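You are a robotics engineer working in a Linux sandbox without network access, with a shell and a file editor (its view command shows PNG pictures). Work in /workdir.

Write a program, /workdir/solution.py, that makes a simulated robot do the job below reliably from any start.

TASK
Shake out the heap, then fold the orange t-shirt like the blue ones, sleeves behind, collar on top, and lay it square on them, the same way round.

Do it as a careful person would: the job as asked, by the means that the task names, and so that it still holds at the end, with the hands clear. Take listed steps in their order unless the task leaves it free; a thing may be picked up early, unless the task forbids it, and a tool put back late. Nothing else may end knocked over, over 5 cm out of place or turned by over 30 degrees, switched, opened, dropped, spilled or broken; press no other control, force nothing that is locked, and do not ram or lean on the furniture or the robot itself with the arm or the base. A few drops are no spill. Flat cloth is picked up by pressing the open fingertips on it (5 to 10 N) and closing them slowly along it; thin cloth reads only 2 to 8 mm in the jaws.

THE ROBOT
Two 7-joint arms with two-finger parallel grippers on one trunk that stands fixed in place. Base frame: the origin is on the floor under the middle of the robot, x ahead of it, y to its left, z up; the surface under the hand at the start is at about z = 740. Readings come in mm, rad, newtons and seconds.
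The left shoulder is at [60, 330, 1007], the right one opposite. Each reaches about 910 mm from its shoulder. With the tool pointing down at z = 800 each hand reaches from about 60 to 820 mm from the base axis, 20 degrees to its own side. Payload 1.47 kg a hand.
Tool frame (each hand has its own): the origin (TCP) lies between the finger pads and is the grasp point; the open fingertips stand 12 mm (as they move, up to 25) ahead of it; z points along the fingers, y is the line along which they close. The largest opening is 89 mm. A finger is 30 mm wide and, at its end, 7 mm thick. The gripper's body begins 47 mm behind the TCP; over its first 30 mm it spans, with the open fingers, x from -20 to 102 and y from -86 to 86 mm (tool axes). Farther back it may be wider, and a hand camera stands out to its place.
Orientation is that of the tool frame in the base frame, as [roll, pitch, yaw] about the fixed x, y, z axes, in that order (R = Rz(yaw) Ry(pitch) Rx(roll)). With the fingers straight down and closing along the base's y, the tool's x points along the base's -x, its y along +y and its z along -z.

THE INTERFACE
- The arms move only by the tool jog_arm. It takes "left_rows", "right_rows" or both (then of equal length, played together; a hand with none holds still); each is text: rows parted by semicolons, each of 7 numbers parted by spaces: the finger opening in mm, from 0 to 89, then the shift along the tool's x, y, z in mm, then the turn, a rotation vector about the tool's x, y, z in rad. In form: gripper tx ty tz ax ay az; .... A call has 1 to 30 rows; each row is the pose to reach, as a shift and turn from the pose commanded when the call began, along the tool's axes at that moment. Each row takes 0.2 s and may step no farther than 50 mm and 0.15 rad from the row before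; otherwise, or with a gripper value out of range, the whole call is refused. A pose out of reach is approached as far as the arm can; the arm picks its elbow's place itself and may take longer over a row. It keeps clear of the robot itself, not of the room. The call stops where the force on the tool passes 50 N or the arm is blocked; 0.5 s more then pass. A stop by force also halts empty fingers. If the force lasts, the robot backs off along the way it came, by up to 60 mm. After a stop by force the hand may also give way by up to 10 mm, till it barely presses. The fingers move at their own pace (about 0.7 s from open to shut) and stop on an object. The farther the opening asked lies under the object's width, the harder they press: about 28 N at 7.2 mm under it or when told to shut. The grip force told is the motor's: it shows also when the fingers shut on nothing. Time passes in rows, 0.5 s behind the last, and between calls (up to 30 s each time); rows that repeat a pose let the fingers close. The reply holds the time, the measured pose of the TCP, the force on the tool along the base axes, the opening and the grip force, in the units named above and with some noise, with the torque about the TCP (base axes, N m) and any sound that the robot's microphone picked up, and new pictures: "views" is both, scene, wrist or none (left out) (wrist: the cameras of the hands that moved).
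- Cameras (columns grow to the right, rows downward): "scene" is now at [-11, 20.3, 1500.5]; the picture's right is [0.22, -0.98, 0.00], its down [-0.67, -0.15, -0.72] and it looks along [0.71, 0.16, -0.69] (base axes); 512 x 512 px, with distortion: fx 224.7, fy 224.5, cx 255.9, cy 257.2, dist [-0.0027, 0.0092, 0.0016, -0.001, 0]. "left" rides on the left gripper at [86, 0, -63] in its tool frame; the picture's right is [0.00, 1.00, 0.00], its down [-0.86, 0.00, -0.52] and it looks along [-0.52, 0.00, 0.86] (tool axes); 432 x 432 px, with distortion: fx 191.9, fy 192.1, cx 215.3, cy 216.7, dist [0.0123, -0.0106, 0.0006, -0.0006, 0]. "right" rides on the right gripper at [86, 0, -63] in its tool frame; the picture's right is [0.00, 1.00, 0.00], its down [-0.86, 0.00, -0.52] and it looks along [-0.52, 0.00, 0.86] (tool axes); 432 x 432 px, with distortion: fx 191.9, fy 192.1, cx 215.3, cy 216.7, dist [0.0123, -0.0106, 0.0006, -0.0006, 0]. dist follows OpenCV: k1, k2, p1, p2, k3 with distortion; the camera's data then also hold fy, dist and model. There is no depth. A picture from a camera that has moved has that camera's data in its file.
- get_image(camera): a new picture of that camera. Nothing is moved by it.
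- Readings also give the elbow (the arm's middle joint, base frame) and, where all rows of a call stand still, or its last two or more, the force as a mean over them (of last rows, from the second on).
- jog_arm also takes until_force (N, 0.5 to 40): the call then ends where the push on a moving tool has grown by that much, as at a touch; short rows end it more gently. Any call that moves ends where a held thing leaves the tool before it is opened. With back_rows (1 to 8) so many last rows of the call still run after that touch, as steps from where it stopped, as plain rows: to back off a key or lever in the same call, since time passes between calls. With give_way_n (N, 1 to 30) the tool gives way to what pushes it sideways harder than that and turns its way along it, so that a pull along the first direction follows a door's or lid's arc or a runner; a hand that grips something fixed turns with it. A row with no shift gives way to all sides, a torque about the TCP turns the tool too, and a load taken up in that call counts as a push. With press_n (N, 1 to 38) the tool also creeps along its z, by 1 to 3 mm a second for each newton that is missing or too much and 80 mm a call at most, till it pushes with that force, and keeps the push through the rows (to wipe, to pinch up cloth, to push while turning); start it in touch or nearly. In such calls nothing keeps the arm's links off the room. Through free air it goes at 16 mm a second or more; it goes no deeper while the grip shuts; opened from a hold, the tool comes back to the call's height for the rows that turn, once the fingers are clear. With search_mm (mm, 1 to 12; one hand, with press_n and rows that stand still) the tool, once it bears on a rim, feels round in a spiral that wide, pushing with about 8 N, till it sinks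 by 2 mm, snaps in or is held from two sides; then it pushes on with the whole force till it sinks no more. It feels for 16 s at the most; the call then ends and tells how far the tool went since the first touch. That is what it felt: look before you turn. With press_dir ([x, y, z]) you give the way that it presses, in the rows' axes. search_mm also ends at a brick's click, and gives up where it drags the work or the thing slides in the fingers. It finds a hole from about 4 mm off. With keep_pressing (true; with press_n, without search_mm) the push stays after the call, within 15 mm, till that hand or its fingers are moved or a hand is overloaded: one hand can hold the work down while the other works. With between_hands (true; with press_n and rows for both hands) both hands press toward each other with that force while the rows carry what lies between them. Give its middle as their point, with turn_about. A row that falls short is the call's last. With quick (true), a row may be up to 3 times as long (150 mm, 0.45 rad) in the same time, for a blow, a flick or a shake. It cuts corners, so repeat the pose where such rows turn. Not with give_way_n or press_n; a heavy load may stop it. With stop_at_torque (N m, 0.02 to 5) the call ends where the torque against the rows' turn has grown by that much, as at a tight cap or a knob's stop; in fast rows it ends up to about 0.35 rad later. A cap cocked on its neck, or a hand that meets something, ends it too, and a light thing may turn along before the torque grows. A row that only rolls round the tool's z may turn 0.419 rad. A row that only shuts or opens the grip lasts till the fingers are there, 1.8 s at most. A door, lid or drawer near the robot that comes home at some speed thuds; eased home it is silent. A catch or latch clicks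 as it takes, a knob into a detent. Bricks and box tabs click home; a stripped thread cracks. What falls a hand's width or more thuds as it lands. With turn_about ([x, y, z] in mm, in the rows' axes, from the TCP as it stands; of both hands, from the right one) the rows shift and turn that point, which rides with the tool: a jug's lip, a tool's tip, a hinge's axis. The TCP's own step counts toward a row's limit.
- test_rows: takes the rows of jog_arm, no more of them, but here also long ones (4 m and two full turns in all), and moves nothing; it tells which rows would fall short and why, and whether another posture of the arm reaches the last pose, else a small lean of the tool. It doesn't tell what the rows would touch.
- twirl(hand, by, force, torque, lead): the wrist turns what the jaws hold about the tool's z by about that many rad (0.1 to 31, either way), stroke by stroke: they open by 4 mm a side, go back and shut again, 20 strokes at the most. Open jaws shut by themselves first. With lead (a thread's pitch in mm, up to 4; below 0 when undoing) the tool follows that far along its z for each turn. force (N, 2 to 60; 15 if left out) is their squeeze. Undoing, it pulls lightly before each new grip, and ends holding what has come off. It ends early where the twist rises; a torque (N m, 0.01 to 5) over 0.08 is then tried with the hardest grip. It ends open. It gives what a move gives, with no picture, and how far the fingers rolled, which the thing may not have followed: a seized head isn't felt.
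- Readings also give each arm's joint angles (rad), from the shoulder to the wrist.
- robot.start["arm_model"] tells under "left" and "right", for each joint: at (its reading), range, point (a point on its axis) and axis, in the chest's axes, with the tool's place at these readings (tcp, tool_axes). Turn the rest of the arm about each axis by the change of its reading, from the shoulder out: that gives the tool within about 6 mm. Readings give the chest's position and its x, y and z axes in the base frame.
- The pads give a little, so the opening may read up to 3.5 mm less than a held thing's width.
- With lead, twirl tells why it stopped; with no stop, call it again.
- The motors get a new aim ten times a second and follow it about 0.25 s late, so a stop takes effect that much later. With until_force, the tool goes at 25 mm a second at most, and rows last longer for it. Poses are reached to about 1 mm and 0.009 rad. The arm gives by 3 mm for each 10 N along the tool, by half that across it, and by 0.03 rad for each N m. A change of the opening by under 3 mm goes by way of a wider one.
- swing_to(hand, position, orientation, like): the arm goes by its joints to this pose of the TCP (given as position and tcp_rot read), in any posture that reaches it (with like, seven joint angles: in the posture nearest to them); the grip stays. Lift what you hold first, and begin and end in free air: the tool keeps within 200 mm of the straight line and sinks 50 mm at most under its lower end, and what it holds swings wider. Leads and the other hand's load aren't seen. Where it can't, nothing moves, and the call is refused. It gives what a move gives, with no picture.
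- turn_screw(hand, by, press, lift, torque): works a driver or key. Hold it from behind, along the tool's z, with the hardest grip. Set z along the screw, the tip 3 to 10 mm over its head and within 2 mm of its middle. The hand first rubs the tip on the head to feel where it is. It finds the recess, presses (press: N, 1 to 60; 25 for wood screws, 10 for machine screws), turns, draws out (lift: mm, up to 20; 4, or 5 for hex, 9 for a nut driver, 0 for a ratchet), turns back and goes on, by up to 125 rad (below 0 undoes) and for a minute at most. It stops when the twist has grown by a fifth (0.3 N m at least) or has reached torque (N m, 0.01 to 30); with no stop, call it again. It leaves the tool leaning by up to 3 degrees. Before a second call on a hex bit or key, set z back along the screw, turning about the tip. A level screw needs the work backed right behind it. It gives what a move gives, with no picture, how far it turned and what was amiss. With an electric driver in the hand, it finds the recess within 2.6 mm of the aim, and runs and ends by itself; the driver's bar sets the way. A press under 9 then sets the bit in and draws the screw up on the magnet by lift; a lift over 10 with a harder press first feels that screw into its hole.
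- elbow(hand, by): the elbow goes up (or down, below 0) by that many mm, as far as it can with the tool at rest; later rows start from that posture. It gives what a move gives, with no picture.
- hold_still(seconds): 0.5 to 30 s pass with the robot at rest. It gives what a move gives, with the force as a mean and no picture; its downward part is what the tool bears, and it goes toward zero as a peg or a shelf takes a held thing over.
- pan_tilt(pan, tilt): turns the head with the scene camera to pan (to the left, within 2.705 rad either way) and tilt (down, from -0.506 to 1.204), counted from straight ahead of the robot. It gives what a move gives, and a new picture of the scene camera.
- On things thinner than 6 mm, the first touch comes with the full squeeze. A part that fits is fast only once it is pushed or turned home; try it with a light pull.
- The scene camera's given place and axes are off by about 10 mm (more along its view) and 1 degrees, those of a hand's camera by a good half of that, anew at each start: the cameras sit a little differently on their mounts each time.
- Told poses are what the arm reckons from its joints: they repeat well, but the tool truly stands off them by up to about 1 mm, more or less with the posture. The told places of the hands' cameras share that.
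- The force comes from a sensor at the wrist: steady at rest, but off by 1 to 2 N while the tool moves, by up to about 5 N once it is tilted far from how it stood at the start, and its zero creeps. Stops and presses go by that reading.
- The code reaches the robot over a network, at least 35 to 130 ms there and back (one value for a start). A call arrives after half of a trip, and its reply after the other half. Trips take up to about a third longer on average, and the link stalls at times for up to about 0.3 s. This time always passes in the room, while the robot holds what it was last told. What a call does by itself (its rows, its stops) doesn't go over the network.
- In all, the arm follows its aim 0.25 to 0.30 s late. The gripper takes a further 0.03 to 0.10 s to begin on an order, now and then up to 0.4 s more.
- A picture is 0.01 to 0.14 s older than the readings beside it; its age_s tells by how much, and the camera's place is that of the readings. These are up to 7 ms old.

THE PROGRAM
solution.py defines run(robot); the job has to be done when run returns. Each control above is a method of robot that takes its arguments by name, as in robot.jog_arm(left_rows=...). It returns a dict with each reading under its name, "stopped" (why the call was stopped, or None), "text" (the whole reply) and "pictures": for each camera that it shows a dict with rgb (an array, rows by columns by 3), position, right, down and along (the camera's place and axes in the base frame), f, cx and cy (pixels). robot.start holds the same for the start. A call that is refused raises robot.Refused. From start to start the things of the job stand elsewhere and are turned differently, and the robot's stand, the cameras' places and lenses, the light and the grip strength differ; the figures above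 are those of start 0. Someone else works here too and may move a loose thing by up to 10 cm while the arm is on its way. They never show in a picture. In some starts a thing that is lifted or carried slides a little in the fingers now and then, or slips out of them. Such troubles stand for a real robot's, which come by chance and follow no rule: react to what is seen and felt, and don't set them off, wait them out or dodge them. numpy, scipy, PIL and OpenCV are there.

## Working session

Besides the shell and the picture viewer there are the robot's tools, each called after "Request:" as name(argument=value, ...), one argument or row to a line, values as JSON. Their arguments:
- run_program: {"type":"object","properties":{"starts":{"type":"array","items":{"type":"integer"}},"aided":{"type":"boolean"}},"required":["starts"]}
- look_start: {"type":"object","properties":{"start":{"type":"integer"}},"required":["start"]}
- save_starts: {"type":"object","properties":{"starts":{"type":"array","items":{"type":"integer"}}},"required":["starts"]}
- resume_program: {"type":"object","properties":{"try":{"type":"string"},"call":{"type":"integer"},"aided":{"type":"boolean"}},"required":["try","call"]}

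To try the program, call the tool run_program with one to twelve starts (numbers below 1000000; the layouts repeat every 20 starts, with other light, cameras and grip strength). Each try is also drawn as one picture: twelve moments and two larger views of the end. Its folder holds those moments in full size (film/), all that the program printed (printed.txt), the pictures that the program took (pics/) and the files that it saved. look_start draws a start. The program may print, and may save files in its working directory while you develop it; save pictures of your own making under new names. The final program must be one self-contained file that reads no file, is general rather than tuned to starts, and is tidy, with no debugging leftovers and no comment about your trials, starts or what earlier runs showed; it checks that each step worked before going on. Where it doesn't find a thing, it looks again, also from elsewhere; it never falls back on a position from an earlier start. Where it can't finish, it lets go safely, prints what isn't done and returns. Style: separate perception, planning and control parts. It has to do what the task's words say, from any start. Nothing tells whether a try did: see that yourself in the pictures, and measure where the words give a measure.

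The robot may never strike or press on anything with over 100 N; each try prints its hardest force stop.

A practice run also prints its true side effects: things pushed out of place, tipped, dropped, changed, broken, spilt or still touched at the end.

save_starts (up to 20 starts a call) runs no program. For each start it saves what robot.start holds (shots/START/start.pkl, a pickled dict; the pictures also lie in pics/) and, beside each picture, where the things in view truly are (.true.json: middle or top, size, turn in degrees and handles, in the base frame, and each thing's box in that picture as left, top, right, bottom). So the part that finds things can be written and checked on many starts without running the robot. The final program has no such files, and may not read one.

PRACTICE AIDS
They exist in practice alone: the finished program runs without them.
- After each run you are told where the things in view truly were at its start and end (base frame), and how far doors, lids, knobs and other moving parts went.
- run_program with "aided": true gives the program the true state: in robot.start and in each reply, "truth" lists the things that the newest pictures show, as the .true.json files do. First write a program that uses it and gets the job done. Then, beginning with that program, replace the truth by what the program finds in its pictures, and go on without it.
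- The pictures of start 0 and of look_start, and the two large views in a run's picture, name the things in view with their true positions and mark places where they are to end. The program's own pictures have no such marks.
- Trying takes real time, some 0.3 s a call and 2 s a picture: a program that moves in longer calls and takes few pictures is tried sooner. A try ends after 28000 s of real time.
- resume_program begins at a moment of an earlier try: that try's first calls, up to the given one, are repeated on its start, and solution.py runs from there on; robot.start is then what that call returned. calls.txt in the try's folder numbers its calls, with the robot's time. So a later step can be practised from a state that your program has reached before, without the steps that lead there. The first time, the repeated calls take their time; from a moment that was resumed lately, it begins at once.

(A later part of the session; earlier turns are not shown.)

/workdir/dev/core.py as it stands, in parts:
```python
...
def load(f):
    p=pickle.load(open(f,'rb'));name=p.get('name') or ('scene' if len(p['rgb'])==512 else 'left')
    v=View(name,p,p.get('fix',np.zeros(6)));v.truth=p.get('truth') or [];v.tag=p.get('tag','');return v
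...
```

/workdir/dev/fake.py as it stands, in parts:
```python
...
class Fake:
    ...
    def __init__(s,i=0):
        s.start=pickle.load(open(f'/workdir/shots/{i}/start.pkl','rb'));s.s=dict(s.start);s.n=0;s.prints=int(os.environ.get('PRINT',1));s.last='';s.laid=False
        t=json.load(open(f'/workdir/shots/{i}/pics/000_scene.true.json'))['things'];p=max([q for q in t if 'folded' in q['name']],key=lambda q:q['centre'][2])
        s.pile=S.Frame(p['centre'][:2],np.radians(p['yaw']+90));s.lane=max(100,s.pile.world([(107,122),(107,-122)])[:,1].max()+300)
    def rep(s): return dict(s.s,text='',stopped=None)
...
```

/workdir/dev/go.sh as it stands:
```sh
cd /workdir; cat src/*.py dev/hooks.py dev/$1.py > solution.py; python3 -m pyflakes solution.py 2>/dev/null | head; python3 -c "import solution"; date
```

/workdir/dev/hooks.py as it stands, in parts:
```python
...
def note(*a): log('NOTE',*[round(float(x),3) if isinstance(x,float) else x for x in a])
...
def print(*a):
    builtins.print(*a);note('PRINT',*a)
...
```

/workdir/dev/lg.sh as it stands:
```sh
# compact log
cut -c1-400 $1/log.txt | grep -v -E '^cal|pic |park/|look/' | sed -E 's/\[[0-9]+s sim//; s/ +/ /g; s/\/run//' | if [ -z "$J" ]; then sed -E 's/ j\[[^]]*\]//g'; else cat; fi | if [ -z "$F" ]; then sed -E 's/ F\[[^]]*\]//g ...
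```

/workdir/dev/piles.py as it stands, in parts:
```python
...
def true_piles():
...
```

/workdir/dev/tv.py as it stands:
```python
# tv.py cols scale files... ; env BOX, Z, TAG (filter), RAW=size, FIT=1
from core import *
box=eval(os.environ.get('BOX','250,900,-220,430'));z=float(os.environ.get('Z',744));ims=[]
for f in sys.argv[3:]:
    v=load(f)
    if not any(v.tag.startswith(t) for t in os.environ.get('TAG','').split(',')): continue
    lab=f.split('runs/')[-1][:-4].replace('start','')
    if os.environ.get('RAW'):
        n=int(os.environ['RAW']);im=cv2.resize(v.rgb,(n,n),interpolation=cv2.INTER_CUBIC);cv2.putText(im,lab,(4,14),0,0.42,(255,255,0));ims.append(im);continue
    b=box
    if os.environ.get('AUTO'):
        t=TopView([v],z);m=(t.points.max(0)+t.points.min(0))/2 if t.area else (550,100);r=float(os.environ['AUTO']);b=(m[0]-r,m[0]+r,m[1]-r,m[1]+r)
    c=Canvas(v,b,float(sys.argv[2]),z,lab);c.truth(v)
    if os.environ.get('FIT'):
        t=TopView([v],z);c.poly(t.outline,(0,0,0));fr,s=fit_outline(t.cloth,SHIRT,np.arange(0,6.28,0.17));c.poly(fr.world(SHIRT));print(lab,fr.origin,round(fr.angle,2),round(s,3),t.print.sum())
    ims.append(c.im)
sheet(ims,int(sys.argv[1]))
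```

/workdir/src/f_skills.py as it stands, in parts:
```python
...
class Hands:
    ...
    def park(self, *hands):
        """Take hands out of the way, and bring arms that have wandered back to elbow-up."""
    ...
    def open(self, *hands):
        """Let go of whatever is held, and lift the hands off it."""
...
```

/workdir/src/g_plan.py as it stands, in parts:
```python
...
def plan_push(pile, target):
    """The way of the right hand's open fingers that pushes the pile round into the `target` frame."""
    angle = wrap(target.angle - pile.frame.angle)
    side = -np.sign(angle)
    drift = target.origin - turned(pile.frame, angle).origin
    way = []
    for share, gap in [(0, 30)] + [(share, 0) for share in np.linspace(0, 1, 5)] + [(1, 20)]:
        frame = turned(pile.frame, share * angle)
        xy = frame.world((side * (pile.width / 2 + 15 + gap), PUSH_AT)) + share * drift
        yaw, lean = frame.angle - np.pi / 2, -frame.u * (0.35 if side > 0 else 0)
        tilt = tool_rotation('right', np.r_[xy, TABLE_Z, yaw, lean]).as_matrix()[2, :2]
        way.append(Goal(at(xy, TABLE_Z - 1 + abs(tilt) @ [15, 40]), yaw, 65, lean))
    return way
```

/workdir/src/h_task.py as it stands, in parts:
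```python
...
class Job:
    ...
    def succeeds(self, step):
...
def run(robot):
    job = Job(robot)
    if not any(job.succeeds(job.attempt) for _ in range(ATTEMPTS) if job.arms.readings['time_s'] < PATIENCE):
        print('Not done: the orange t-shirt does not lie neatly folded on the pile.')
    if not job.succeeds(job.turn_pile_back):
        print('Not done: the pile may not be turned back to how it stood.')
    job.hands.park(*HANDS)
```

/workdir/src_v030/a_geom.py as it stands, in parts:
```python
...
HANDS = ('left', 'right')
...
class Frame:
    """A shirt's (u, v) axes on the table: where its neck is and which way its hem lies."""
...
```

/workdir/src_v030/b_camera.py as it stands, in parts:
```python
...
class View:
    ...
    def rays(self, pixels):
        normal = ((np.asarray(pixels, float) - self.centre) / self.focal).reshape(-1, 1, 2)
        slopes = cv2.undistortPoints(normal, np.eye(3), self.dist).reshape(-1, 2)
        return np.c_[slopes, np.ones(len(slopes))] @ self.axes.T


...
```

```bash
cd /workdir && python3 - <<'EOF'
import subprocess
out=subprocess.run(['python3','-c','from piles import *;import pickle;pickle.dump({i:(T.origin,T.angle) for i,(T,L) in true_piles().items()},open("piles.pkl","wb"))'],cwd='dev')
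p='dev/fake.py';s=open(p).read()
a=s.index("        t=json.load");b=s.index(";s.lane=max")
s=s[:a]+"        s.pile=S.Frame(*pickle.load(open('/workdir/dev/piles.pkl','rb'))[i])"+s[b:]
open(p,'w').write(s)
EOF
IK=1 python3 dev/fake.py 4; J=1 sh dev/lg.sh /tmp/f | cut -c1-200
```

```text
2 2.4] spot l:[400, 400, 1050] w40.0 j[-0. -0.5 -0.1 2.2 -0.1 1.4 -0.1] r:[400, -400, 1050] w40.0 j[ 0.5 -0.5 -0.5 2.2 -0.3 1.5 0.1] 
NOTE recognise 22812.0 []
NOTE plan_lift None
8 6.4] pinch_once/pinch/hang_heap l:[420, 20, 801] w43.0 j[ 0.4 0.2 0.3 2.2 -0.1 0.7 0.1] 
10 7.6] pinch_once/pinch/hang_heap l:[421, 22, 745] w43.0 j[ 0.4 0.4 0.3 2.2 -0.2 0.6 0.1] 
11 9.8] pinch_once/pinch/hang_heap l:[435, 38, 745] w4 j[ 0.4 0.4 0.3 2.2 -0.2 0.6 0.1] 
12 12.2] shake_and_trail/hang_heap/spread l:[500, 0, 1370] w4 j[ 0.4 0.1 0.3 0.9 -0.1 1.5 0.7] 
13 14.6] shake_and_trail/hang_heap/spread l:[500, 0, 1370] w4 j[ 0.3 0.1 0.4 0.9 -0.1 1.5 0.7] 
14 18.0] shake_and_trail/hang_heap/spread l:[500, 410, 940] w4 j[-0.1 -0.1 -0. 2.1 -0. 1.1 -0.2] 
15 19.2] open/hang_heap/spread l:[500, 410, 940] w40.0 j[-0.1 -0.1 -0. 2.1 -0. 1.1 -0.2] r:[400, -400, 1050] w40.0 j[ 0.5 -0.5 -0.5 2.2 -0.3 1.5 0.1] 
18 21.6] pinch_trailing_end/hang_heap/spread l:[459, 57, 930] w60.0 j[ 0. -0.1 0.6 2.2 -0.1 0.8 0.7] 
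20 22.6] pinch_once/pinch/pinch_trailing_end l:[501, 82, 801] w43.0 j[-0. 0.4 0.6 2.1 -0.3 0.8 0.7] 
22 23.8] pinch_once/pinch/pinch_trailing_end l:[501, 85, 745] w43.0 j[ 0. 0.5 0.5 2.1 -0.4 0.7 0.8] 
23 26.0] pinch_once/pinch/pinch_trailing_end l:[500, 107, 745] w4 j[-0. 0.5 0.5 2.1 -0.4 0.6 0.7] 
24 28.4] shake_and_trail/hang_heap/spread l:[500, 0, 1370] w4 j[ 0. 0.1 0.8 0.9 -0.2 1.5 0.7] 
25 30.8] shake_and_trail/hang_heap/spread l:[500, 0, 1370] w4 j[-0.1 0.2 0.9 0.9 -0.2 1.5 0.7] 
26 34.0] shake_and_trail/hang_heap/spread l:[500, 360, 990] w4 j[-0.7 -0.1 0.6 2. 0.1 1.2 -0.1] 
28 35.4] pinch_trailing_end/hang_heap/spread r:[459, 57, 930] w60.0 j[ 0.8 0.2 0. 1.9 -0.2 0.9 1. ] 
30 36.4] pinch_once/pinch/pinch_trailing_end r:[501, 82, 801] w43.0 j[ 0.7 0.6 0.1 1.6 -0. 0.9 0.8] 
32 37.6] pinch_once/pinch/pinch_trailing_end r:[501, 85, 745] w43.0 j[ 0.7 0.7 0.1 1.6 -0.1 0.8 0.8] 
33 39.8] pinch_once/pinch/pinch_trailing_end r:[500, 107, 745] w4 j[ 0.7 0.7 0.1 1.6 -0.1 0.8 0.8] 
34 42.0] go/hang_heap/spread l:[470, 330, 1150] w4 j[-0.6 -0.2 0.5 1.6 0.1 1.7 -0.1] r:[470, -50, 1150] w4 j[ 0.6 0.1 0. 1.3 -0. 1.7 0.6] 
35 44.6] tighten/shake_and_lay/spread l:[470, 389, 1150] w4 j[-0.7 -0.2 0.5 1.6 0.1 1.7 -0.2] r:[470, -109, 1150] w4 j[ 0.5 0. -0. 1.4 0. 1.7 0.5] 
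36 45.4] go/tighten/shake_and_lay l:[470, 381, 1150] w4 j[-0.7 -0.2 0.5 1.6 0.1 1.7 -0.2] r:[470, -101, 1150] w4 j[ 0.5 0. -0. 1.4 0. 1.7 0.5] 
NOTE tighten 497.673
37 47.4] go/shake/shake_and_lay l:[470, 381, 1150] w4 j[-0.7 -0.2 0.5 1.6 0.1 1.7 -0.2] r:[470, -101, 1150] w4 j[ 0.5 0. -0. 1.4 0. 1.7 0.5] 
38 52.0] go/shake_and_lay/spread l:[750, 381, 780] w4 j[-0.3 1. 0.5 1. -0.4 1.2 0.1] r:[750, -101, 780] w4 j[ 0.4 1.1 -0.1 0.9 0.1 1.1 0.3] 
39 53.4] open/shake_and_lay/spread l:[750, 381, 900] w40.0 j[-0.3 0.9 0.5 0.8 -0.4 1.4 0.1] r:[750, -101, 900] w40.0 j[ 0.4 0.9 -0.1 0.9 0.1 1.2 0.3] 
NOTE recognise 118704.0 [('cuffs', [[746.0, 363.0], [365.0, 29.0]])]
NOTE plan_lift cuffs
45 59.0] pinch_once/pinch/hang_by_cuffs l:[745, 362, 801] w43.0 j[-0.4 1. 0.6 1. -0.5 1.2 -0.4] r:[365, 29, 801] w43.0 j[ 0.4 0.2 0.5 2.2 -0.2 0.7 2. ] 
48 60.2] pinch_once/pinch/hang_by_cuffs l:[745, 363, 745] w43.0 j[-0.4 1.1 0.6 1.1 -0.6 1.1 -0.3] r:[367, 30, 745] w43.0 j[ 0.4 0.4 0.4 2.2 -0.3 0.6 2. ] 
49 62.4] pinch_once/pinch/hang_by_cuffs l:[734, 344, 745] w4 j[-0.4 1. 0.6 1.2 -0.6 1.1 -0.3] r:[385, 43, 745] w4 j[ 0.4 0.4 0.4 2.1 -0.3 0.6 2. ] 
50 65.2] go/hang_by_cuffs/spread l:[470, 345, 1190] w4 j[-0.8 -0.1 0.7 1.4 0.1 1.8 0.2] r:[470, -65, 1190] w4 j[ 0.2 0.2 0.5 1.1 -0.1 1.9 0.7] 
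51 67.6] tighten/shake_and_lay/spread l:[470, 396, 1190] w4 j[-0.9 -0.1 0.6 1.4 0.1 1.8 0.1] r:[470, -116, 1190] w4 j[ 0.1 0.1 0.4 1.2 -0. 1.8 0.6] 
52 68.4] go/tighten/shake_and_lay l:[470, 389, 1190] w4 j[-0.9 -0.1 0.6 1.4 0.1 1.8 0.1] r:[470, -109, 1190] w4 j[ 0.1 0.1 0.4 1.2 -0.1 1.9 0.6] 
NOTE tighten 512.014
53 70.4] go/shake/shake_and_lay l:[470, 389, 1190] w4 j[-0.9 -0.1 0.6 1.4 0.1 1.8 0.1] r:[470, -109, 1190] w4 j[ 0.1 0.1 0.5 1.2 -0.1 1.9 0.6] 
54 75.0] go/shake_and_lay/spread l:[750, 389, 780] w4 j[-0.4 1.1 0.6 1. -0.6 1.2 0.5] r:[750, -109, 780] w4 j[ 0.2 1.1 0.3 0.9 -0.3 1.1 0.5] 
55 76.4] open/shake_and_lay/spread l:[750, 389, 900] w40.0 j[-0.4 0.9 0.6 0.9 -0.5 1.4 0.4] r:[750, -109, 900] w40.0 j[ 0.1 0.9 0.3 0.9 -0.3 1.2 0.5] 
NOTE recognise 145672.0 [('hem', [[367.0, -31.0], [368.0, 310.0]])]
NOTE plan_lift hem
62 81.8] pinch_once/pinch/hang_by_hem l:[366, 295, 799] w39.0 j[ 0.2 -0.3 -0.1 2.8 -0. 0.6 -1.4] r:[365, -15, 799] w39.0 j[-1.2 -0.3 2. 2.3 0.5 0.7 2. ] 
65 83.0] pinch_once/pinch/hang_by_hem l:[363, 295, 743] w39.0 j[ 0.2 -0.1 -0.1 2.8 -0. 0.4 -1.4] r:[363, -15, 743] w39.0 j[-1.3 -0.5 2.2 2.3 0.7 0.6 1.9] 
66 85.2] pinch_once/pinch/hang_by_hem l:[383, 294, 743] w4 j[ 0.2 -0. -0.1 2.8 -0. 0.4 -1.5] r:[383, -15, 743] w4 j[-1.4 -0.5 2.2 2.3 0.7 0.7 1.9] 
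67 87.8] go/hang_by_hem/spread l:[500, 245, 1260] w4 j[ 0.2 0.2 -0.1 0.9 0. 2. -1.4] r:[500, -45, 1260] w4 j[-0.1 0.4 1.2 0.9 -0.5 1.9 2.4] 
68 89.8] tighten/hang_by_hem/spread l:[500, 286, 1260] w4 j[ 0.2 0.2 -0.1 0.9 0. 2.1 -1.5] r:[500, -86, 1260] w4 j[-0.3 0.4 1.2 0.9 -0.5 1.9 2.3] 
69 90.6] go/tighten/hang_by_hem l:[500, 263, 1260] w4 j[ 0.2 0.2 -0.1 0.9 0. 2.1 -1.4] r:[500, -63, 1260] w4 j[-0.2 0.4 1.2 0.9 -0.5 1.9 2.3] 
NOTE tighten 371.634
70 92.6] go/shake/lay_face_down l:[500, 258, 1260] w4 j[ 0.2 0.2 -0.1 0.9 0. 2.1 -1.4] r:[500, -57, 1260] w4 j[-0.2 0.4 1.2 0.8 -0.5 1.9 2.4] 
72 99.0] go/change_hands/lay_face_down l:[388, -40, 762] w4 j[ 0.5 0.4 0.3 2.1 -0.2 0.7 1. ] r:[702, -40, 762] w4 j[ 0. 1.3 1. 0.8 -1. 1.4 0.7] 
73 100.6] let_go/change_hands/lay_face_down l:[388, -80, 807] w22.0 j[ 0.5 0.4 0.4 2. -0.2 0.8 1. ] r:[703, -80, 807] w22.0 j[-0.1 1.2 1.1 1. -1. 1.4 0.7] 
74 102.0] open/change_hands/lay_face_down l:[388, -80, 900] w40.0 j[ 0.5 0.2 0.4 1.9 -0.1 1. 1. ] r:[703, -80, 900] w40.0 j[-0. 1.1 1.1 0.8 -0.9 1.6 0.7] 
80 108.2] pinch_once/pinch/hang_by_hem l:[681, -60, 801] w39.0 j[ 0.5 1.1 0.1 0.9 -0.2 1.1 0.7] r:[413, -61, 799] w39.0 j[ 0.1 0.2 0.6 2.3 -0.2 0.7 0.8] 
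83 109.4] pinch_once/pinch/hang_by_hem l:[682, -63, 745] w39.0 j[ 0.5 1.1 0.1 0.9 -0.2 1. 0.7] r:[413, -63, 743] w39.0 j[ 0.1 0.3 0.5 2.3 -0.3 0.5 0.9] 
84 111.6] pinch_once/pinch/hang_by_hem l:[681, -43, 745] w4 j[ 0.5 1.1 0.1 1. -0.2 1. 0.7] r:[413, -43, 743] w4 j[ 0.2 0.4 0.5 2.3 -0.3 0.6 0.9] 
85 114.6] go/hang_by_hem/change_hands l:[500, 229, 1260] w4 j[ 0.3 0.2 -0.1 0.9 0. 2. 1.8] r:[500, -29, 1260] w4 j[ 0.1 0.3 0.7 0.9 -0.2 1.8 -0.9] 
86 117.0] tighten/hang_by_hem/change_hands l:[500, 281, 1260] w4 j[ 0.2 0.2 -0.1 0.9 0. 2.1 1.7] r:[500, -81, 1260] w4 j[ 0. 0.3 0.7 0.9 -0.2 1.9 -1. ] 
87 117.8] go/tighten/hang_by_hem l:[500, 258, 1260] w4 j[ 0.2 0.2 -0.1 0.9 0. 2.1 1.7] r:[500, -58, 1260] w4 j[ 0.1 0.3 0.7 0.9 -0.2 1.8 -0.9] 
NOTE tighten 361.561
88 119.8] go/shake/lay_face_down l:[500, 257, 1260] w4 j[ 0.2 0.2 -0.1 0.9 0. 2.1 1.7] r:[500, -58, 1260] w4 j[ 0.1 0.3 0.7 0.9 -0.2 1.8 -0.9] 
89 121.4] go/lay_face_down/spread l:[350, 257, 1260] w4 j[ 0.3 -0.3 -0. 1.4 -0. 2.1 1.8] r:[350, -58, 1260] w4 j[ 0. 0. 0.7 1. -0. 2.1 -0.8] 
90 123.4] go/lay_face_down/spread l:[840, 257, 800] w4 j[ 0.1 1.1 -0.1 0.9 0.1 0.9 1.6] r:[840, -58, 800] w4 j[ 0.1 1.2 0.5 0.8 -0.6 0.7 -1. ] 
NOTE find_laid_out [408.8 100. ] 0.0 fit 0.984 drop 31.25 print False
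92 127.6] turn_over/fold_in_half/fold l:[429, 257, 758] w4 j[ 0.3 -0. -0.1 2.8 -0.3 0.1 2. ] r:[429, -58, 758] w4 j[ 0.1 0.3 0.6 2.4 -0.8 0.4 -0.3] 
93 129.2] let_go/fold_in_half/fold l:[389, 257, 803] w18.0 j[ 0.3 -0.3 -0.1 2.9 -0.2 0.3 2. ] r:[389, -58, 803] w18.0 j[ 0. 0. 0.7 2.6 -0.4 0.4 -0.5] 
94 130.6] open/fold_in_half/fold l:[389, 257, 900] w40.0 j[ 0.4 -0.6 -0.1 2.8 -0.2 0.7 2. ] r:[389, -58, 900] w40.0 j[ 0.1 -0.3 0.7 2.5 0. 0.7 -0.8] 
NOTE find_half_folded [412. 100.] 0.0 240.0
99 134.8] pinch_once/pinch/fold_side l:[532, 348, 800] w43.0 j[-0.3 0.2 0.3 2.2 -0.1 0.7 0. ] 
101 136.0] pinch_once/pinch/fold_side l:[532, 346, 744] w43.0 j[-0.3 0.4 0.2 2.2 -0.2 0.6 0.1] 
102 138.2] pinch_once/pinch/fold_side l:[532, 325, 744] w4 j[-0.3 0.4 0.3 2.2 -0.2 0.6 0.1] 
103 141.6] turn_over/fold_side/fold l:[532, 63, 768] w4 j[ 0.4 0.8 0.3 1.5 -0.6 1.3 1. ] 
104 143.2] let_go/fold_side/fold l:[532, 23, 813] w18.0 j[ 0.5 0.8 0.4 1.3 -0.6 1.5 1. ] 
105 144.6] open/fold_side/fold l:[532, 23, 900] w40.0 j[ 0.5 0.7 0.4 1.2 -0.6 1.7 0.9] 
109 149.0] pinch_once/pinch/fold_side r:[532, -149, 800] w43.0 j[-1.9 -0.5 2.2 2.1 0.5 0.8 -0. ] 
111 150.2] pinch_once/pinch/fold_side r:[532, -147, 744] w43.0 j[-2. -0.6 2.3 2.1 0.7 0.7 -0.1] 
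112 152.4] pinch_once/pinch/fold_side r:[532, -125, 744] w4 j[-2. -0.6 2.3 2. 0.7 0.8 -0. ] 
113 155.8] turn_over/fold_side/fold r:[532, 137, 768] w4 j[-1.9 -1.2 2.3 0.9 0.4 1.4 0.8] 
114 157.4] let_go/fold_side/fold r:[532, 177, 813] w18.0 j[-1.9 -1.2 2.3 0.9 0.4 1.3 0.8] 
115 158.8] open/fold_side/fold r:[532, 177, 900] w40.0 j[-1.8 -1. 2.3 0.9 0.4 1.4 0.8] 
NOTE find_pile [ 648.9 -476.6] -0.316 [220.1 242.8 779.7] [ 0.4 -36.9] bulge 3.634 fill 0.948
NOTE plan_pile_turn [ 640.1 -359.1] 0.464 0.78
124 165.2] push/turn_pile/turn_pile r:[648, -640, 799] w65.0 j[-0.4 0.8 -0.1 1.2 0.1 1.1 -1.8] 
125 167.8] push/turn_pile/turn_pile r:[648, -640, 739] w65.0 j[-0.4 0.9 -0.1 1.3 0.1 1. -1.8] 
126 172.6] push/turn_pile/turn_pile r:[750, -466, 739] w65.0 j[-0.2 1.1 0. 0.9 -0. 1.1 -2.2] 
127 174.0] push/turn_pile/turn_pile r:[750, -466, 889] w65.0 j[-0.2 0.9 0. 0.9 -0. 1.3 -2.2] 
NOTE find_pile [ 640.1 -359.3] 0.462 [219.3 240.9 778.2] [ -0.5 -37.2] bulge 1.91 fill 0.963
NOTE plan_pile_turn None
NOTE find_packet [411. 100.] 0.0 210.0 242.0 0.998
139 184.0] pinch_once/pinch/pick_up r:[646, 24, 806] w55.0 j[ 0.4 1. 0.2 0.9 -0. 1.3 2.1] 
141 185.2] pinch_once/pinch/pick_up r:[648, 24, 750] w55.0 j[ 0.4 1.1 0.2 0.9 -0. 1.2 2. ] 
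142 187.4] pinch_once/pinch/pick_up r:[621, 24, 748] w4 j[ 0.4 1.1 0.2 0.9 -0. 1.3 2.1] 
143 188.8] pick_up/stack r:[621, 24, 754] w4 j[0.1 0.8 0.4 1.6 0.2 0.6 1.8] 
144 190.4] pick_up/stack l:[653, 246, 900] w50.0 j[ 0.1 0.5 0.1 1.5 -0. 1.1 -1.4] 
145 191.4] pinch_once/pinch/pick_up l:[646, 176, 806] w55.0 j[ 0.2 1. 0.1 0.9 0. 1.6 -1.3] 
147 192.6] pinch_once/pinch/pick_up l:[650, 176, 750] w55.0 j[ 0.2 1.1 0.1 0.9 -0. 1.5 -1.3] 
148 194.8] pinch_once/pinch/pick_up l:[623, 176, 748] w4 j[ 0.2 0.9 0.1 1.2 0. 1.4 -1.3] 
149 198.2] pick_up/stack l:[429, 176, 1023] w4 j[-0. -0.3 0.2 2.2 0.3 1.3 -1.5] r:[429, 24, 1023] w4 j[ 0.3 -0. 0.4 1.9 0.2 1.1 2.2] 
150 203.2] lay_on_pile/lay_on_pile/stack l:[764, -213, 986] w4 j[ 0.5 1. 0.4 0.9 -0.2 0.3 -0.5] r:[832, -349, 986] w4 j[-0.2 0.8 0.2 0.9 0.1 1.1 0.9] 
151 207.0] lay_on_pile/lay_on_pile/stack l:[525, -332, 802] w4 j[ 1. 1.1 0. 0.9 -0.4 0.8 0.2] r:[593, -468, 802] w4 j[-0.6 0.5 0.2 1.9 0.4 0.8 0.4] 
152 208.6] let_go/lay_on_pile/lay_on_pile l:[480, -354, 847] w30.0 j[ 1.1 1.1 0. 0.9 -0.4 0.9 0.2] r:[548, -490, 847] w30.0 j[-0.6 0.3 0.2 2. 0.4 0.9 0.4] 
153 209.8] open/lay_on_pile/lay_on_pile l:[480, -354, 900] w40.0 j[ 1.1 1. 0. 0.9 -0.4 0.9 0.2] r:[548, -490, 900] w40.0 j[-0.6 0.2 0.2 1.9 0.4 1.1 0.4] 
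NOTE find_pile [ 640.1 -359.2] 0.448 [219.3 240.9 816.4] [ -0.3 -38.1] bulge 2.883 fill 0.949Traceback (most recent call last):
  File "/workdir/dev/fake.py", line 85, in <module>
    S.run(f)
    ~~~~~^^^
  File "/workdir/solution.py", line 1406, in run
    if not any(job.succeeds(job.attempt) for _ in range(ATTEMPTS) if job.arms.readings['time_s'] < PATIENCE):
           ~~~^^^^^^^^^^^^^^^^^^^^^^^^^^^^^^^^^^^^^^^^^^^^^^^^^^^^^^^^^^^^^^^^^^^^^^^^^^^^^^^^^^^^^^^^^^^^^^
  File "/workdir/solution.py", line 1406, in <genexpr>
    if not any(job.succeeds(job.attempt) for _ in range(ATTEMPTS) if job.arms.readings['time_s'] < PATIENCE):
               ~~~~~~~~~~~~^^^^^^^^^^^^^
  File "/workdir/solution.py", line 1396, in succeeds
    step()
    ~~~~^^
  File "/workdir/solution.py", line 1392, in attempt
    self.stack(self.fold(self.spread()))
    ~~~~~~~~~~^^^^^^^^^^^^^^^^^^^^^^^^^^
  File "/workdir/solution.py", line 1356, in stack
    fault = find_fault(self.measure_pile(is_orange), self.pile)
  File "/workdir/solution.py", line 1480, in find_fault
    r=_ff(shirt,pile);note('find_fault',*_edges(r,shirt,pile));return r
  File "/workdir/solution.py", line 545, in find_fault
    'is not square on the pile': (abs([border.min(0) + wanted / 2, border.max(0) - wanted / 2]).max() > 21
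                                  ~~~^^^^^^^^^^^^^^^^^^^^^^^^^^^^^^^^^^^^^^^^^^^^^^^^^^^^^^^^^^
TypeError: bad operand type for abs(): 'list'
```

```bash
cd /workdir && sed -i 's/(abs(\[border.min(0) + wanted \/ 2, border.max(0) - wanted \/ 2\]).max() > 21/(abs(np.r_[border.min(0) + wanted \/ 2, border.max(0) - wanted \/ 2]).max() > 21/' src/d_pile.py && sh dev/go.sh full; for i in 4 2 11 13; do STACK=1 IK=1 python3 dev/fake.py $i; J=1 sh dev/lg.sh /tmp/f | grep -E 'push|NOTE|!!!' | cut -c1-200; done; ls runs/022_start144 | head -30; cd dev; RAW=500 python3 tv.py 3 1 ../runs/022_start144/00[1-9]_*.pkl ../runs/022_start144/01[0-9]_*.pkl
```

```text
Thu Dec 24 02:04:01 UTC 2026
NOTE find_pile [ 648.9 -476.9] -0.345 [219.8 242. 779.6] [ -0.4 -37. ] bulge 2.909 fill 0.953
NOTE plan_pile_turn [ 642.2 -356.4] 0.455 0.8
11 7.0] push/turn_pile/turn_pile r:[644, -640, 799] w65.0 j[-0.4 0.8 -0.1 1.3 0.1 1.1 -1.8] 
12 9.6] push/turn_pile/turn_pile r:[644, -640, 739] w65.0 j[-0.4 0.9 -0.1 1.3 0.1 0.9 -1.8] 
13 14.4] push/turn_pile/turn_pile r:[751, -465, 739] w65.0 j[-0.2 1.1 0.1 0.9 -0.1 1.1 -2.2] 
14 15.8] push/turn_pile/turn_pile r:[751, -465, 889] w65.0 j[-0.2 0.9 0.1 0.9 -0.1 1.3 -2.2] 
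NOTE find_pile [ 642. -355.9] 0.47 [219.5 242.8 778.7] [ -0.3 -37.4] bulge 2.699 fill 0.953
NOTE plan_pile_turn None
NOTE find_packet [411. 100.] 0.0 210.0 242.0 0.998
NOTE find_pile [ 641.6 -356.2] 0.465 [218.7 241. 815.6] [ 0.3 -37.7] bulge 2.701 fill 0.957
NOTE find_fault None edges [-0.1 0.8] [-0.1 -1.8] -0.005
NOTE has_moved False
51 60.6] push/turn_pile/turn_pile r:[617, -195, 804] w65.0 j[-0.2 0.6 0.7 1.8 -0.9 1. -1.1] 
52 63.2] push/turn_pile/turn_pile r:[617, -195, 744] w65.0 j[-0.2 0.7 0.6 1.8 -1. 0.9 -1. ] 
53 68.8] push/turn_pile/turn_pile r:[745, -358, 746] w65.0 j[-0.1 1.2 0.4 0.8 -0.7 1.4 -0.9] 
54 70.2] push/turn_pile/turn_pile r:[745, -358, 896] w65.0 j[-0.1 0.9 0.5 0.9 -0.7 1.5 -0.9] 
NOTE find_pile [ 648.7 -476.6] -0.367 [220.4 242.7 816.4] [ -0.8 -37.3] bulge 3.595 fill 0.941
NOTE find_pile [ 542.2 -481.1] 0.28 [220.4 242.2 780.2] [ -0.7 -38.1] bulge 3.642 fill 0.948
NOTE plan_pile_turn [ 534.8 -460.7] 0.42 0.14
10 7.2] push/turn_pile/turn_pile r:[633, -616, 799] w65.0 j[ 0. 0.9 -0.8 1.4 0.6 1.1 -2.6] 
11 9.8] push/turn_pile/turn_pile r:[633, -616, 739] w65.0 j[ 0. 1. -0.7 1.4 0.7 1. -2.7] 
12 12.2] push/turn_pile/turn_pile r:[640, -573, 739] w65.0 j[ 0.1 0.9 -0.7 1.5 0.7 1. -2.7] 
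13 13.6] push/turn_pile/turn_pile r:[640, -573, 889] w65.0 j[ 0.1 0.7 -0.8 1.4 0.5 1.3 -2.7] 
NOTE find_pile [ 534.5 -460.7] 0.438 [220.6 242.4 779.6] [ 1. -37.2] bulge 3.604 fill 0.948
NOTE plan_pile_turn None
NOTE find_packet [411. 100.] 0.0 210.0 242.0 0.998
NOTE find_pile [ 534.8 -460.7] 0.44 [220.2 242. 816.1] [ 0.7 -38. ] bulge 3.865 fill 0.944
NOTE find_fault None edges [0.4 0.8] [-1.1 -0.1] 0.002
NOTE has_moved False
52 57.8] push/turn_pile/turn_pile r:[514, -299, 804] w65.0 j[-0.2 0.1 0.4 2.3 -0.7 0.7 -1.3] 
53 60.4] push/turn_pile/turn_pile r:[514, -299, 744] w65.0 j[-0.1 0.3 0.3 2.3 -0.9 0.6 -1.1] 
54 62.8] push/turn_pile/turn_pile r:[550, -328, 744] w65.0 j[-0.1 0.4 0.3 2.2 -0.8 0.7 -1.1] 
55 64.2] push/turn_pile/turn_pile r:[550, -328, 894] w65.0 j[-0.2 0.1 0.4 2.1 -0.5 1. -1.4] 
NOTE find_pile [ 541.8 -481.1] 0.29 [218.2 240.7 816.6] [ 1.1 -37.7] bulge 2.499 fill 0.958
NOTE find_pile [ 499.2 -373.8] -0.436 [220.6 242.3 779.5] [ -0.2 -37.9] bulge 2.804 fill 0.949
NOTE plan_pile_turn [ 511.9 -332.5] -0.156 0.28
11 6.4] push/turn_pile/turn_pile r:[479, -536, 799] w65.0 j[-0.1 0.2 -0.4 2.2 0.1 0.7 -1.7] 
12 9.0] push/turn_pile/turn_pile r:[479, -536, 739] w65.0 j[-0.1 0.4 -0.3 2.3 0.2 0.6 -1.8] 
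13 12.2] push/turn_pile/turn_pile r:[539, -484, 739] w65.0 j[-0.1 0.4 -0.2 2.1 0.2 0.6 -1.9] 
14 13.6] push/turn_pile/turn_pile r:[539, -484, 889] w65.0 j[-0. 0.2 -0.3 2. 0.1 1. -1.8] 
NOTE find_pile [ 512.1 -332.1] -0.139 [219.8 242.3 780.6] [ 0.6 -37.4] bulge 2.329 fill 0.951
NOTE plan_pile_turn None
NOTE find_packet [411. 100.] 0.0 210.0 242.0 0.997
NOTE find_pile [ 511.9 -332.7] -0.174 [219.4 241.9 815.7] [ 0. -37.5] bulge 2.789 fill 0.949
NOTE find_fault None edges [-0.6 -0.4] [-0.1 0.1] -0.034
NOTE has_moved False
51 56.4] push/turn_pile/turn_pile r:[583, -186, 804] w65.0 j[ 0.4 0.5 0. 1.7 -0.3 1.1 -0.8] 
52 59.0] push/turn_pile/turn_pile r:[583, -186, 744] w65.0 j[ 0.4 0.6 0. 1.7 -0.4 1. -0.8] 
53 62.2] push/turn_pile/turn_pile r:[606, -264, 744] w65.0 j[ 0.3 0.7 -0.1 1.6 -0.3 1.1 -0.7] 
54 63.6] push/turn_pile/turn_pile r:[606, -264, 894] w65.0 j[ 0.3 0.5 -0.1 1.5 -0.2 1.4 -0.8] 
NOTE find_pile [ 499.8 -373.4] -0.463 [221.1 242.6 816.4] [ -0.9 -38.2] bulge 4.433 fill 0.939
NOTE find_pile [ 654.6 -325. ] -0.036 [219.9 241.5 781. ] [ 0.6 -38.5] bulge 3.952 fill 0.946
NOTE plan_pile_turn [ 649.3 -279. ] 0.264 0.3
10 7.2] push/turn_pile/turn_pile r:[699, -482, 799] w65.0 j[ 0. 0.8 -0.4 1.3 0.3 1.1 -1.9] 
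11 9.8] push/turn_pile/turn_pile r:[699, -482, 739] w65.0 j[ 0. 0.9 -0.4 1.3 0.4 1. -2. ] 
12 13.0] push/turn_pile/turn_pile r:[735, -406, 739] w65.0 j[ 0.1 1. -0.3 1.1 0.3 1. -2.1] 
13 14.4] push/turn_pile/turn_pile r:[735, -406, 889] w65.0 j[ 0.1 0.9 -0.3 1. 0.3 1.4 -2.1] 
NOTE find_pile [ 649.2 -278.9] 0.275 [219. 241.6 780.5] [ 0.5 -37.3] bulge 3.1 fill 0.954
NOTE plan_pile_turn None
NOTE find_packet [411. 100.] 0.0 210.0 242.0 0.998
NOTE find_pile [ 649. -278.8] 0.244 [219.4 242.2 816.5] [ -0.9 -37.6] bulge 3.459 fill 0.947
NOTE find_fault None edges [0.3 0.3] [-0.1 -1.1] -0.031
NOTE has_moved False
51 59.6] push/turn_pile/turn_pile r:[655, -117, 804] w65.0 j[ 0.5 0.8 -0.1 1.4 -0.3 1.1 -1.2] 
52 62.2] push/turn_pile/turn_pile r:[655, -117, 744] w65.0 j[ 0.5 0.9 -0.1 1.4 -0.3 1. -1.2] 
53 65.4] push/turn_pile/turn_pile r:[710, -182, 744] w65.0 j[ 0.4 1.1 -0.1 1. -0.2 1.2 -1.1] 
54 66.8] push/turn_pile/turn_pile r:[710, -182, 894] w65.0 j[ 0.4 0.9 -0.1 0.9 -0.2 1.5 -1.2] 
NOTE find_pile [ 654.4 -324.5] -0.038 [217.2 241.5 815.5] [ -0.1 -37.6] bulge 1.755 fill 0.962
003_left.pkl
004_right.pkl
006_left.pkl
007_right.pkl
009_left.pkl
010_right.pkl
012_left.pkl
013_right.pkl
015_scene.pkl
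018_scene.pkl
019_scene.pkl
021_left.pkl
024_left.pkl
032_scene.pkl
034_left.pkl
036_left.pkl
042_scene.pkl
044_right.pkl
046_right.pkl
055_scene.pkl
057_left.pkl
060_left.pkl
061_right.pkl
070_scene.pkl
072_left.pkl
075_left.pkl
076_right.pkl
082_scene.pkl
085_scene.pkl
091_left.pkl
```

View /workdir/pics/a.png

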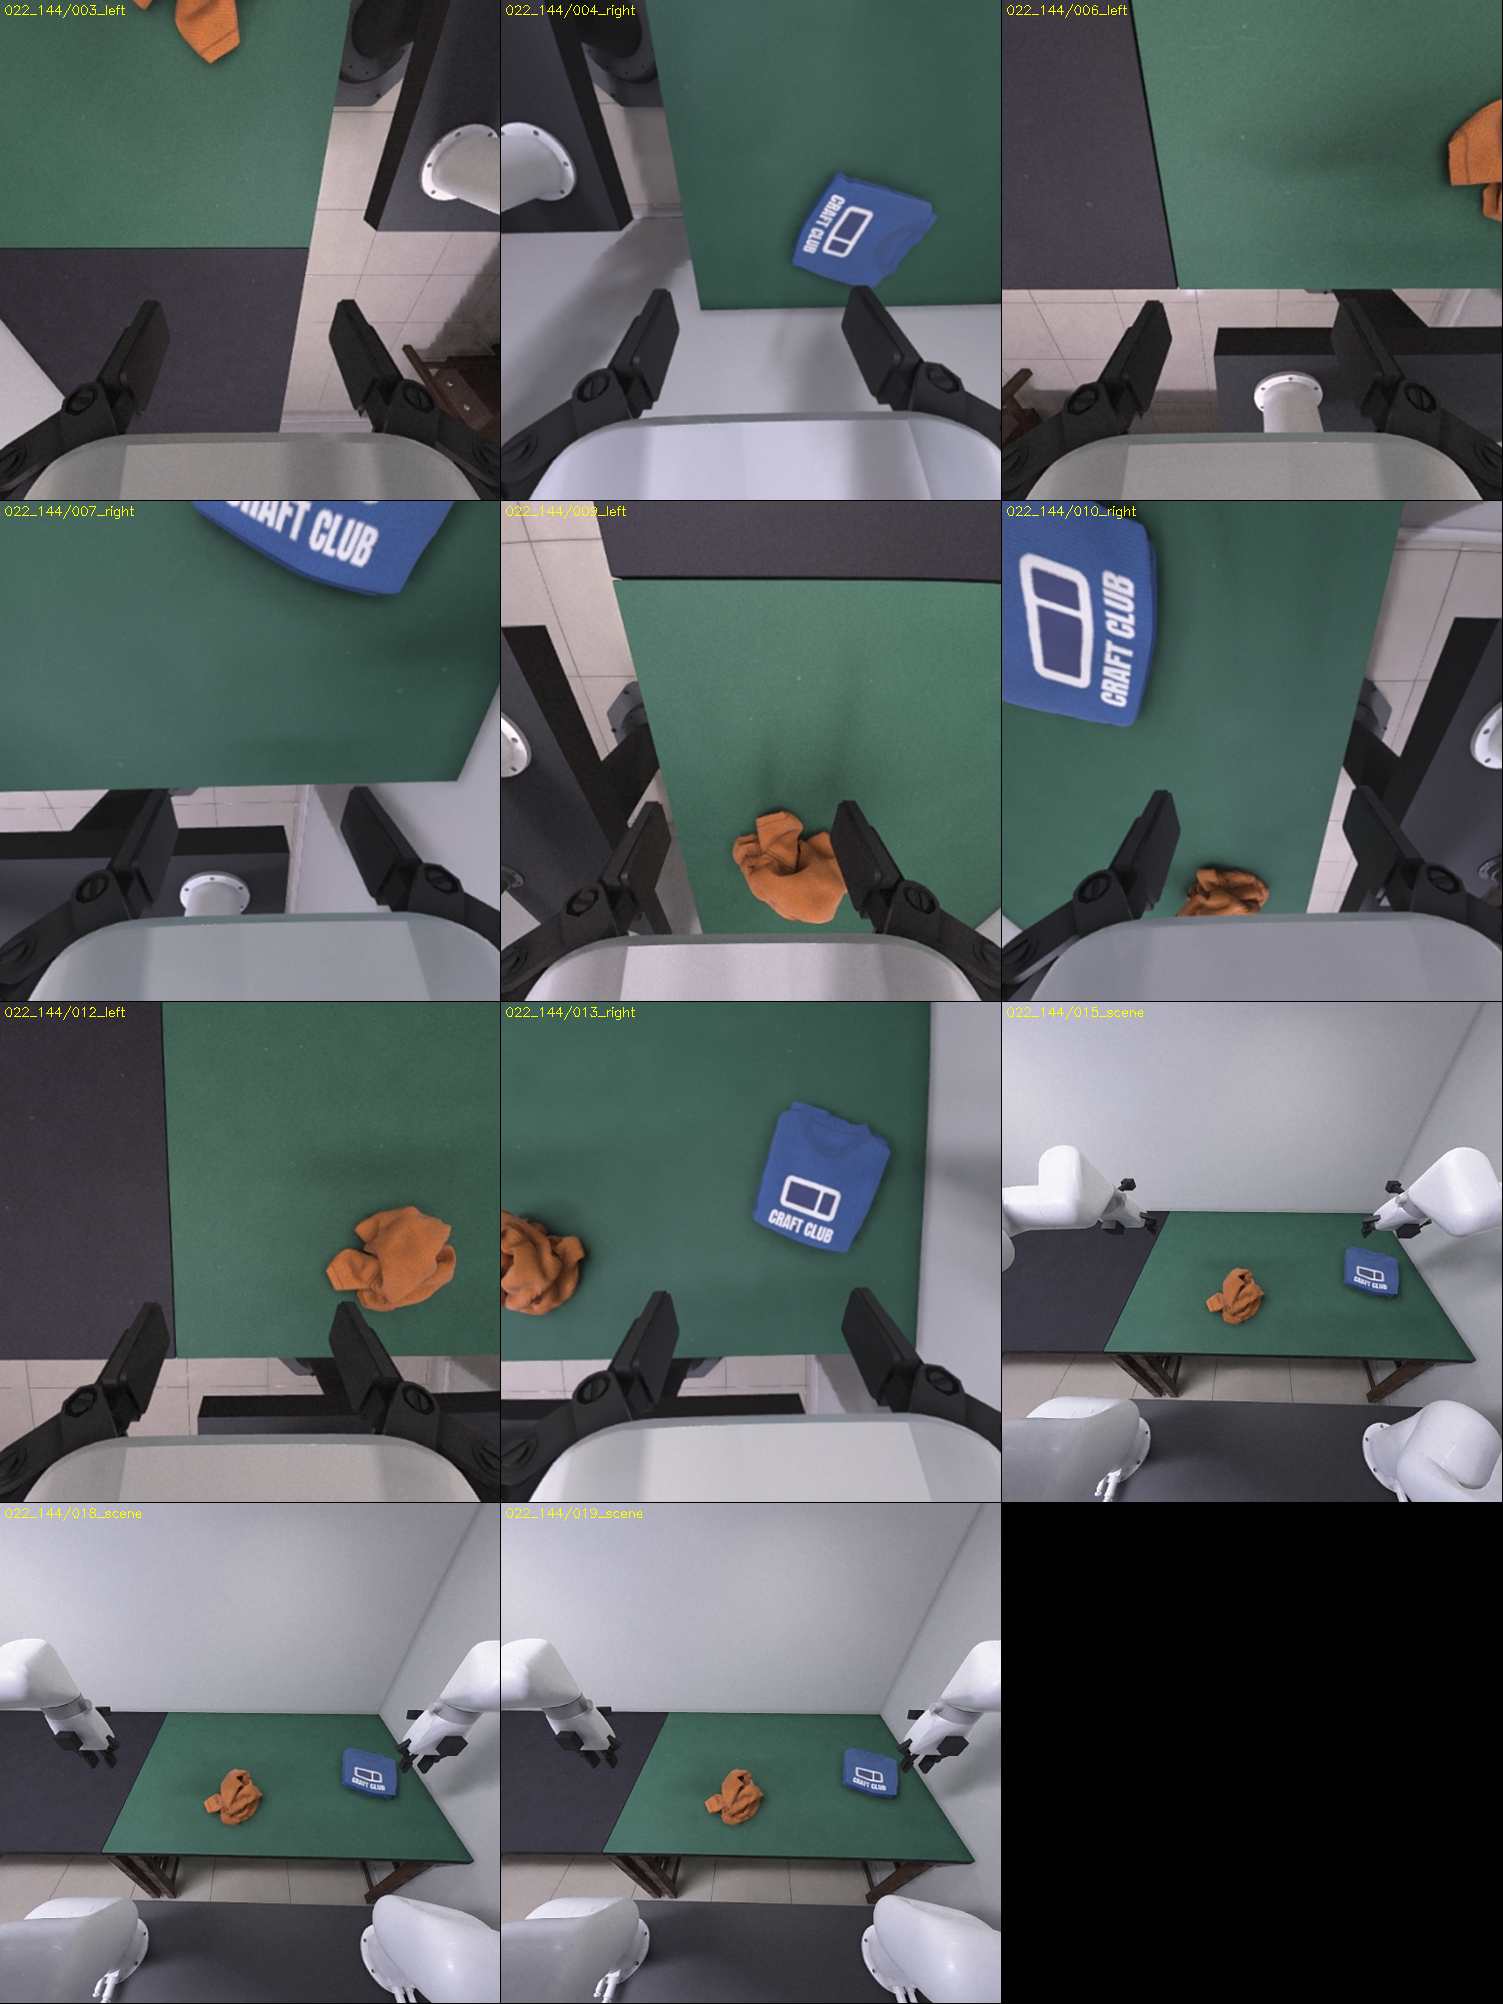

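```bash
cd /workdir/dev && python3 - <<'EOF'
from core import *
v=load('../runs/022_start144/007_right.pkl')
for px,z in (((307,295),0),((298,400),0),((311,295),80),((303,400),80)):
    r=v.rays(np.array([px])*432/500)[0];print(v.position+r*(z-v.position[2])/r[2])
v=load('../runs/022_start144/010_right.pkl')
for px,z in (((400,42),0),((495,52),0)):
    r=v.rays(np.array([px])*432/500)[0];print(v.position+r*(z-v.position[2])/r[2])
EOF
```

```text
[-264.6 -716.9    0. ]
[-1190.   -749.8     0. ]
[-205.2 -711.7   80. ]
[-1056.5  -755.1    80. ]
[ -79.7 -679.3    0. ]
[-426.4 -663.5    0. ]
```

```bash
cd /workdir && sed -i 's/for share, gap in \[(0, 30)\]/for share, gap in [(0, 19)]/; s/+ \[(1, 20)\]:/+ [(1, 19)]:/' src/g_plan.py && cat > dev/e26.py <<'EOF'
def run(robot):
    job=Job(robot)
    def truth(tag):
        note(tag,[(t['name'],t['centre'],t['yaw']) for t in job.hands.robot.truth if 'folded' in t['name']])
    job.succeeds(job.bring_pile_within_reach);truth('turned')
    job.succeeds(job.turn_pile_back);truth('back')
    job.hands.park(*HANDS)
EOF
sh dev/go.sh e26
```

```text
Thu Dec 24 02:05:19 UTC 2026
```

Request:
run_program(
  starts=[144,142,149,151],
  aided=true,
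)

```text
start 144: the program ran to its end; ended at 67 s after 46 calls; force stops 0; side effects: none; picture: runs/031_start144/film.png
truly, at the start (base frame, mm): orange club t-shirt middle [505.0, 71.0, 777.0], its own corners (two of the hem, then the upper outer ends) [[517.0, 3.0, 742.0], [487.0, 48.0, 742.0], [495.0, 181.0, 741.0], [568.0, 57.0, 745.0]], the middle of its top edge [512.0, 107.0, 797.0], 16% lying open; folded club t-shirt middle [649.0, -477.0, 771.0], turned -109.0 degrees
truly, at the end (base frame, mm): orange club t-shirt middle [505.0, 71.0, 777.0], its own corners (two of the hem, then the upper outer ends) [[517.0, 3.0, 742.0], [487.0, 48.0, 742.0], [495.0, 181.0, 741.0], [568.0, 57.0, 745.0]], the middle of its top edge [512.0, 107.0, 797.0], 16% lying open; folded club t-shirt middle [649.0, -493.0, 771.0], turned -105.0 degrees; folded club t-shirt middle [659.0, -490.0, 750.0], turned -101.0 degrees

start 142: the program ran to its end; ended at 48 s after 33 calls; force stops 0; side effects: none; picture: runs/031_start142/film.png
truly, at the start (base frame, mm): orange club t-shirt middle [505.0, 71.0, 777.0], its own corners (two of the hem, then the upper outer ends) [[517.0, 3.0, 742.0], [487.0, 48.0, 742.0], [495.0, 181.0, 741.0], [568.0, 57.0, 745.0]], the middle of its top edge [512.0, 107.0, 797.0], 16% lying open; folded club t-shirt middle [542.0, -481.0, 771.0], turned -73.0 degrees; folded club t-shirt middle [549.0, -471.0, 750.0], turned -75.0 degrees
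truly, at the end (base frame, mm): orange club t-shirt middle [505.0, 71.0, 777.0], its own corners (two of the hem, then the upper outer ends) [[517.0, 3.0, 742.0], [487.0, 48.0, 742.0], [495.0, 181.0, 741.0], [568.0, 57.0, 745.0]], the middle of its top edge [512.0, 107.0, 797.0], 16% lying open; folded club t-shirt middle [539.0, -478.0, 771.0], turned -72.0 degrees; folded club t-shirt middle [546.0, -468.0, 750.0], turned -71.0 degrees

start 149: the program ran to its end; ended at 67 s after 46 calls; force stops 0; side effects: none; picture: runs/031_start149/film.png
truly, at the start (base frame, mm): orange club t-shirt middle [486.0, 73.0, 775.0], its own corners (two of the hem, then the upper outer ends) [[567.0, 69.0, 742.0], [491.0, 50.0, 741.0], [469.0, 171.0, 741.0], [547.0, 0.0, 744.0]], the middle of its top edge [395.0, 126.0, 741.0], 17% lying open; folded club t-shirt middle [629.0, -395.0, 771.0], turned -104.0 degrees; folded club t-shirt middle [635.0, -400.0, 750.0], turned -106.0 degrees
truly, at the end (base frame, mm): orange club t-shirt middle [486.0, 73.0, 775.0], its own corners (two of the hem, then the upper outer ends) [[567.0, 69.0, 742.0], [491.0, 50.0, 741.0], [469.0, 171.0, 741.0], [547.0, 0.0, 744.0]], the middle of its top edge [395.0, 126.0, 741.0], 17% lying open; folded club t-shirt middle [631.0, -410.0, 771.0], turned -100.0 degrees; folded club t-shirt middle [641.0, -404.0, 750.0], turned -97.0 degrees

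start 151: the program ran to its end; ended at 48 s after 33 calls; force stops 0; side effects: none; picture: runs/031_start151/film.png
truly, at the start (base frame, mm): orange club t-shirt middle [505.0, 71.0, 777.0], its own corners (two of the hem, then the upper outer ends) [[517.0, 3.0, 742.0], [487.0, 48.0, 742.0], [495.0, 181.0, 741.0], [568.0, 57.0, 745.0]], the middle of its top edge [512.0, 107.0, 797.0], 16% lying open; folded club t-shirt middle [499.0, -374.0, 771.0], turned -114.0 degrees; folded club t-shirt middle [505.0, -372.0, 750.0], turned -115.0 degrees
truly, at the end (base frame, mm): orange club t-shirt middle [505.0, 71.0, 777.0], its own corners (two of the hem, then the upper outer ends) [[517.0, 3.0, 742.0], [487.0, 48.0, 742.0], [495.0, 181.0, 741.0], [568.0, 57.0, 745.0]], the middle of its top edge [512.0, 107.0, 797.0], 16% lying open; folded club t-shirt middle [498.0, -373.0, 771.0], turned -110.0 degrees; folded club t-shirt middle [509.0, -372.0, 750.0], turned -109.0 degrees
```

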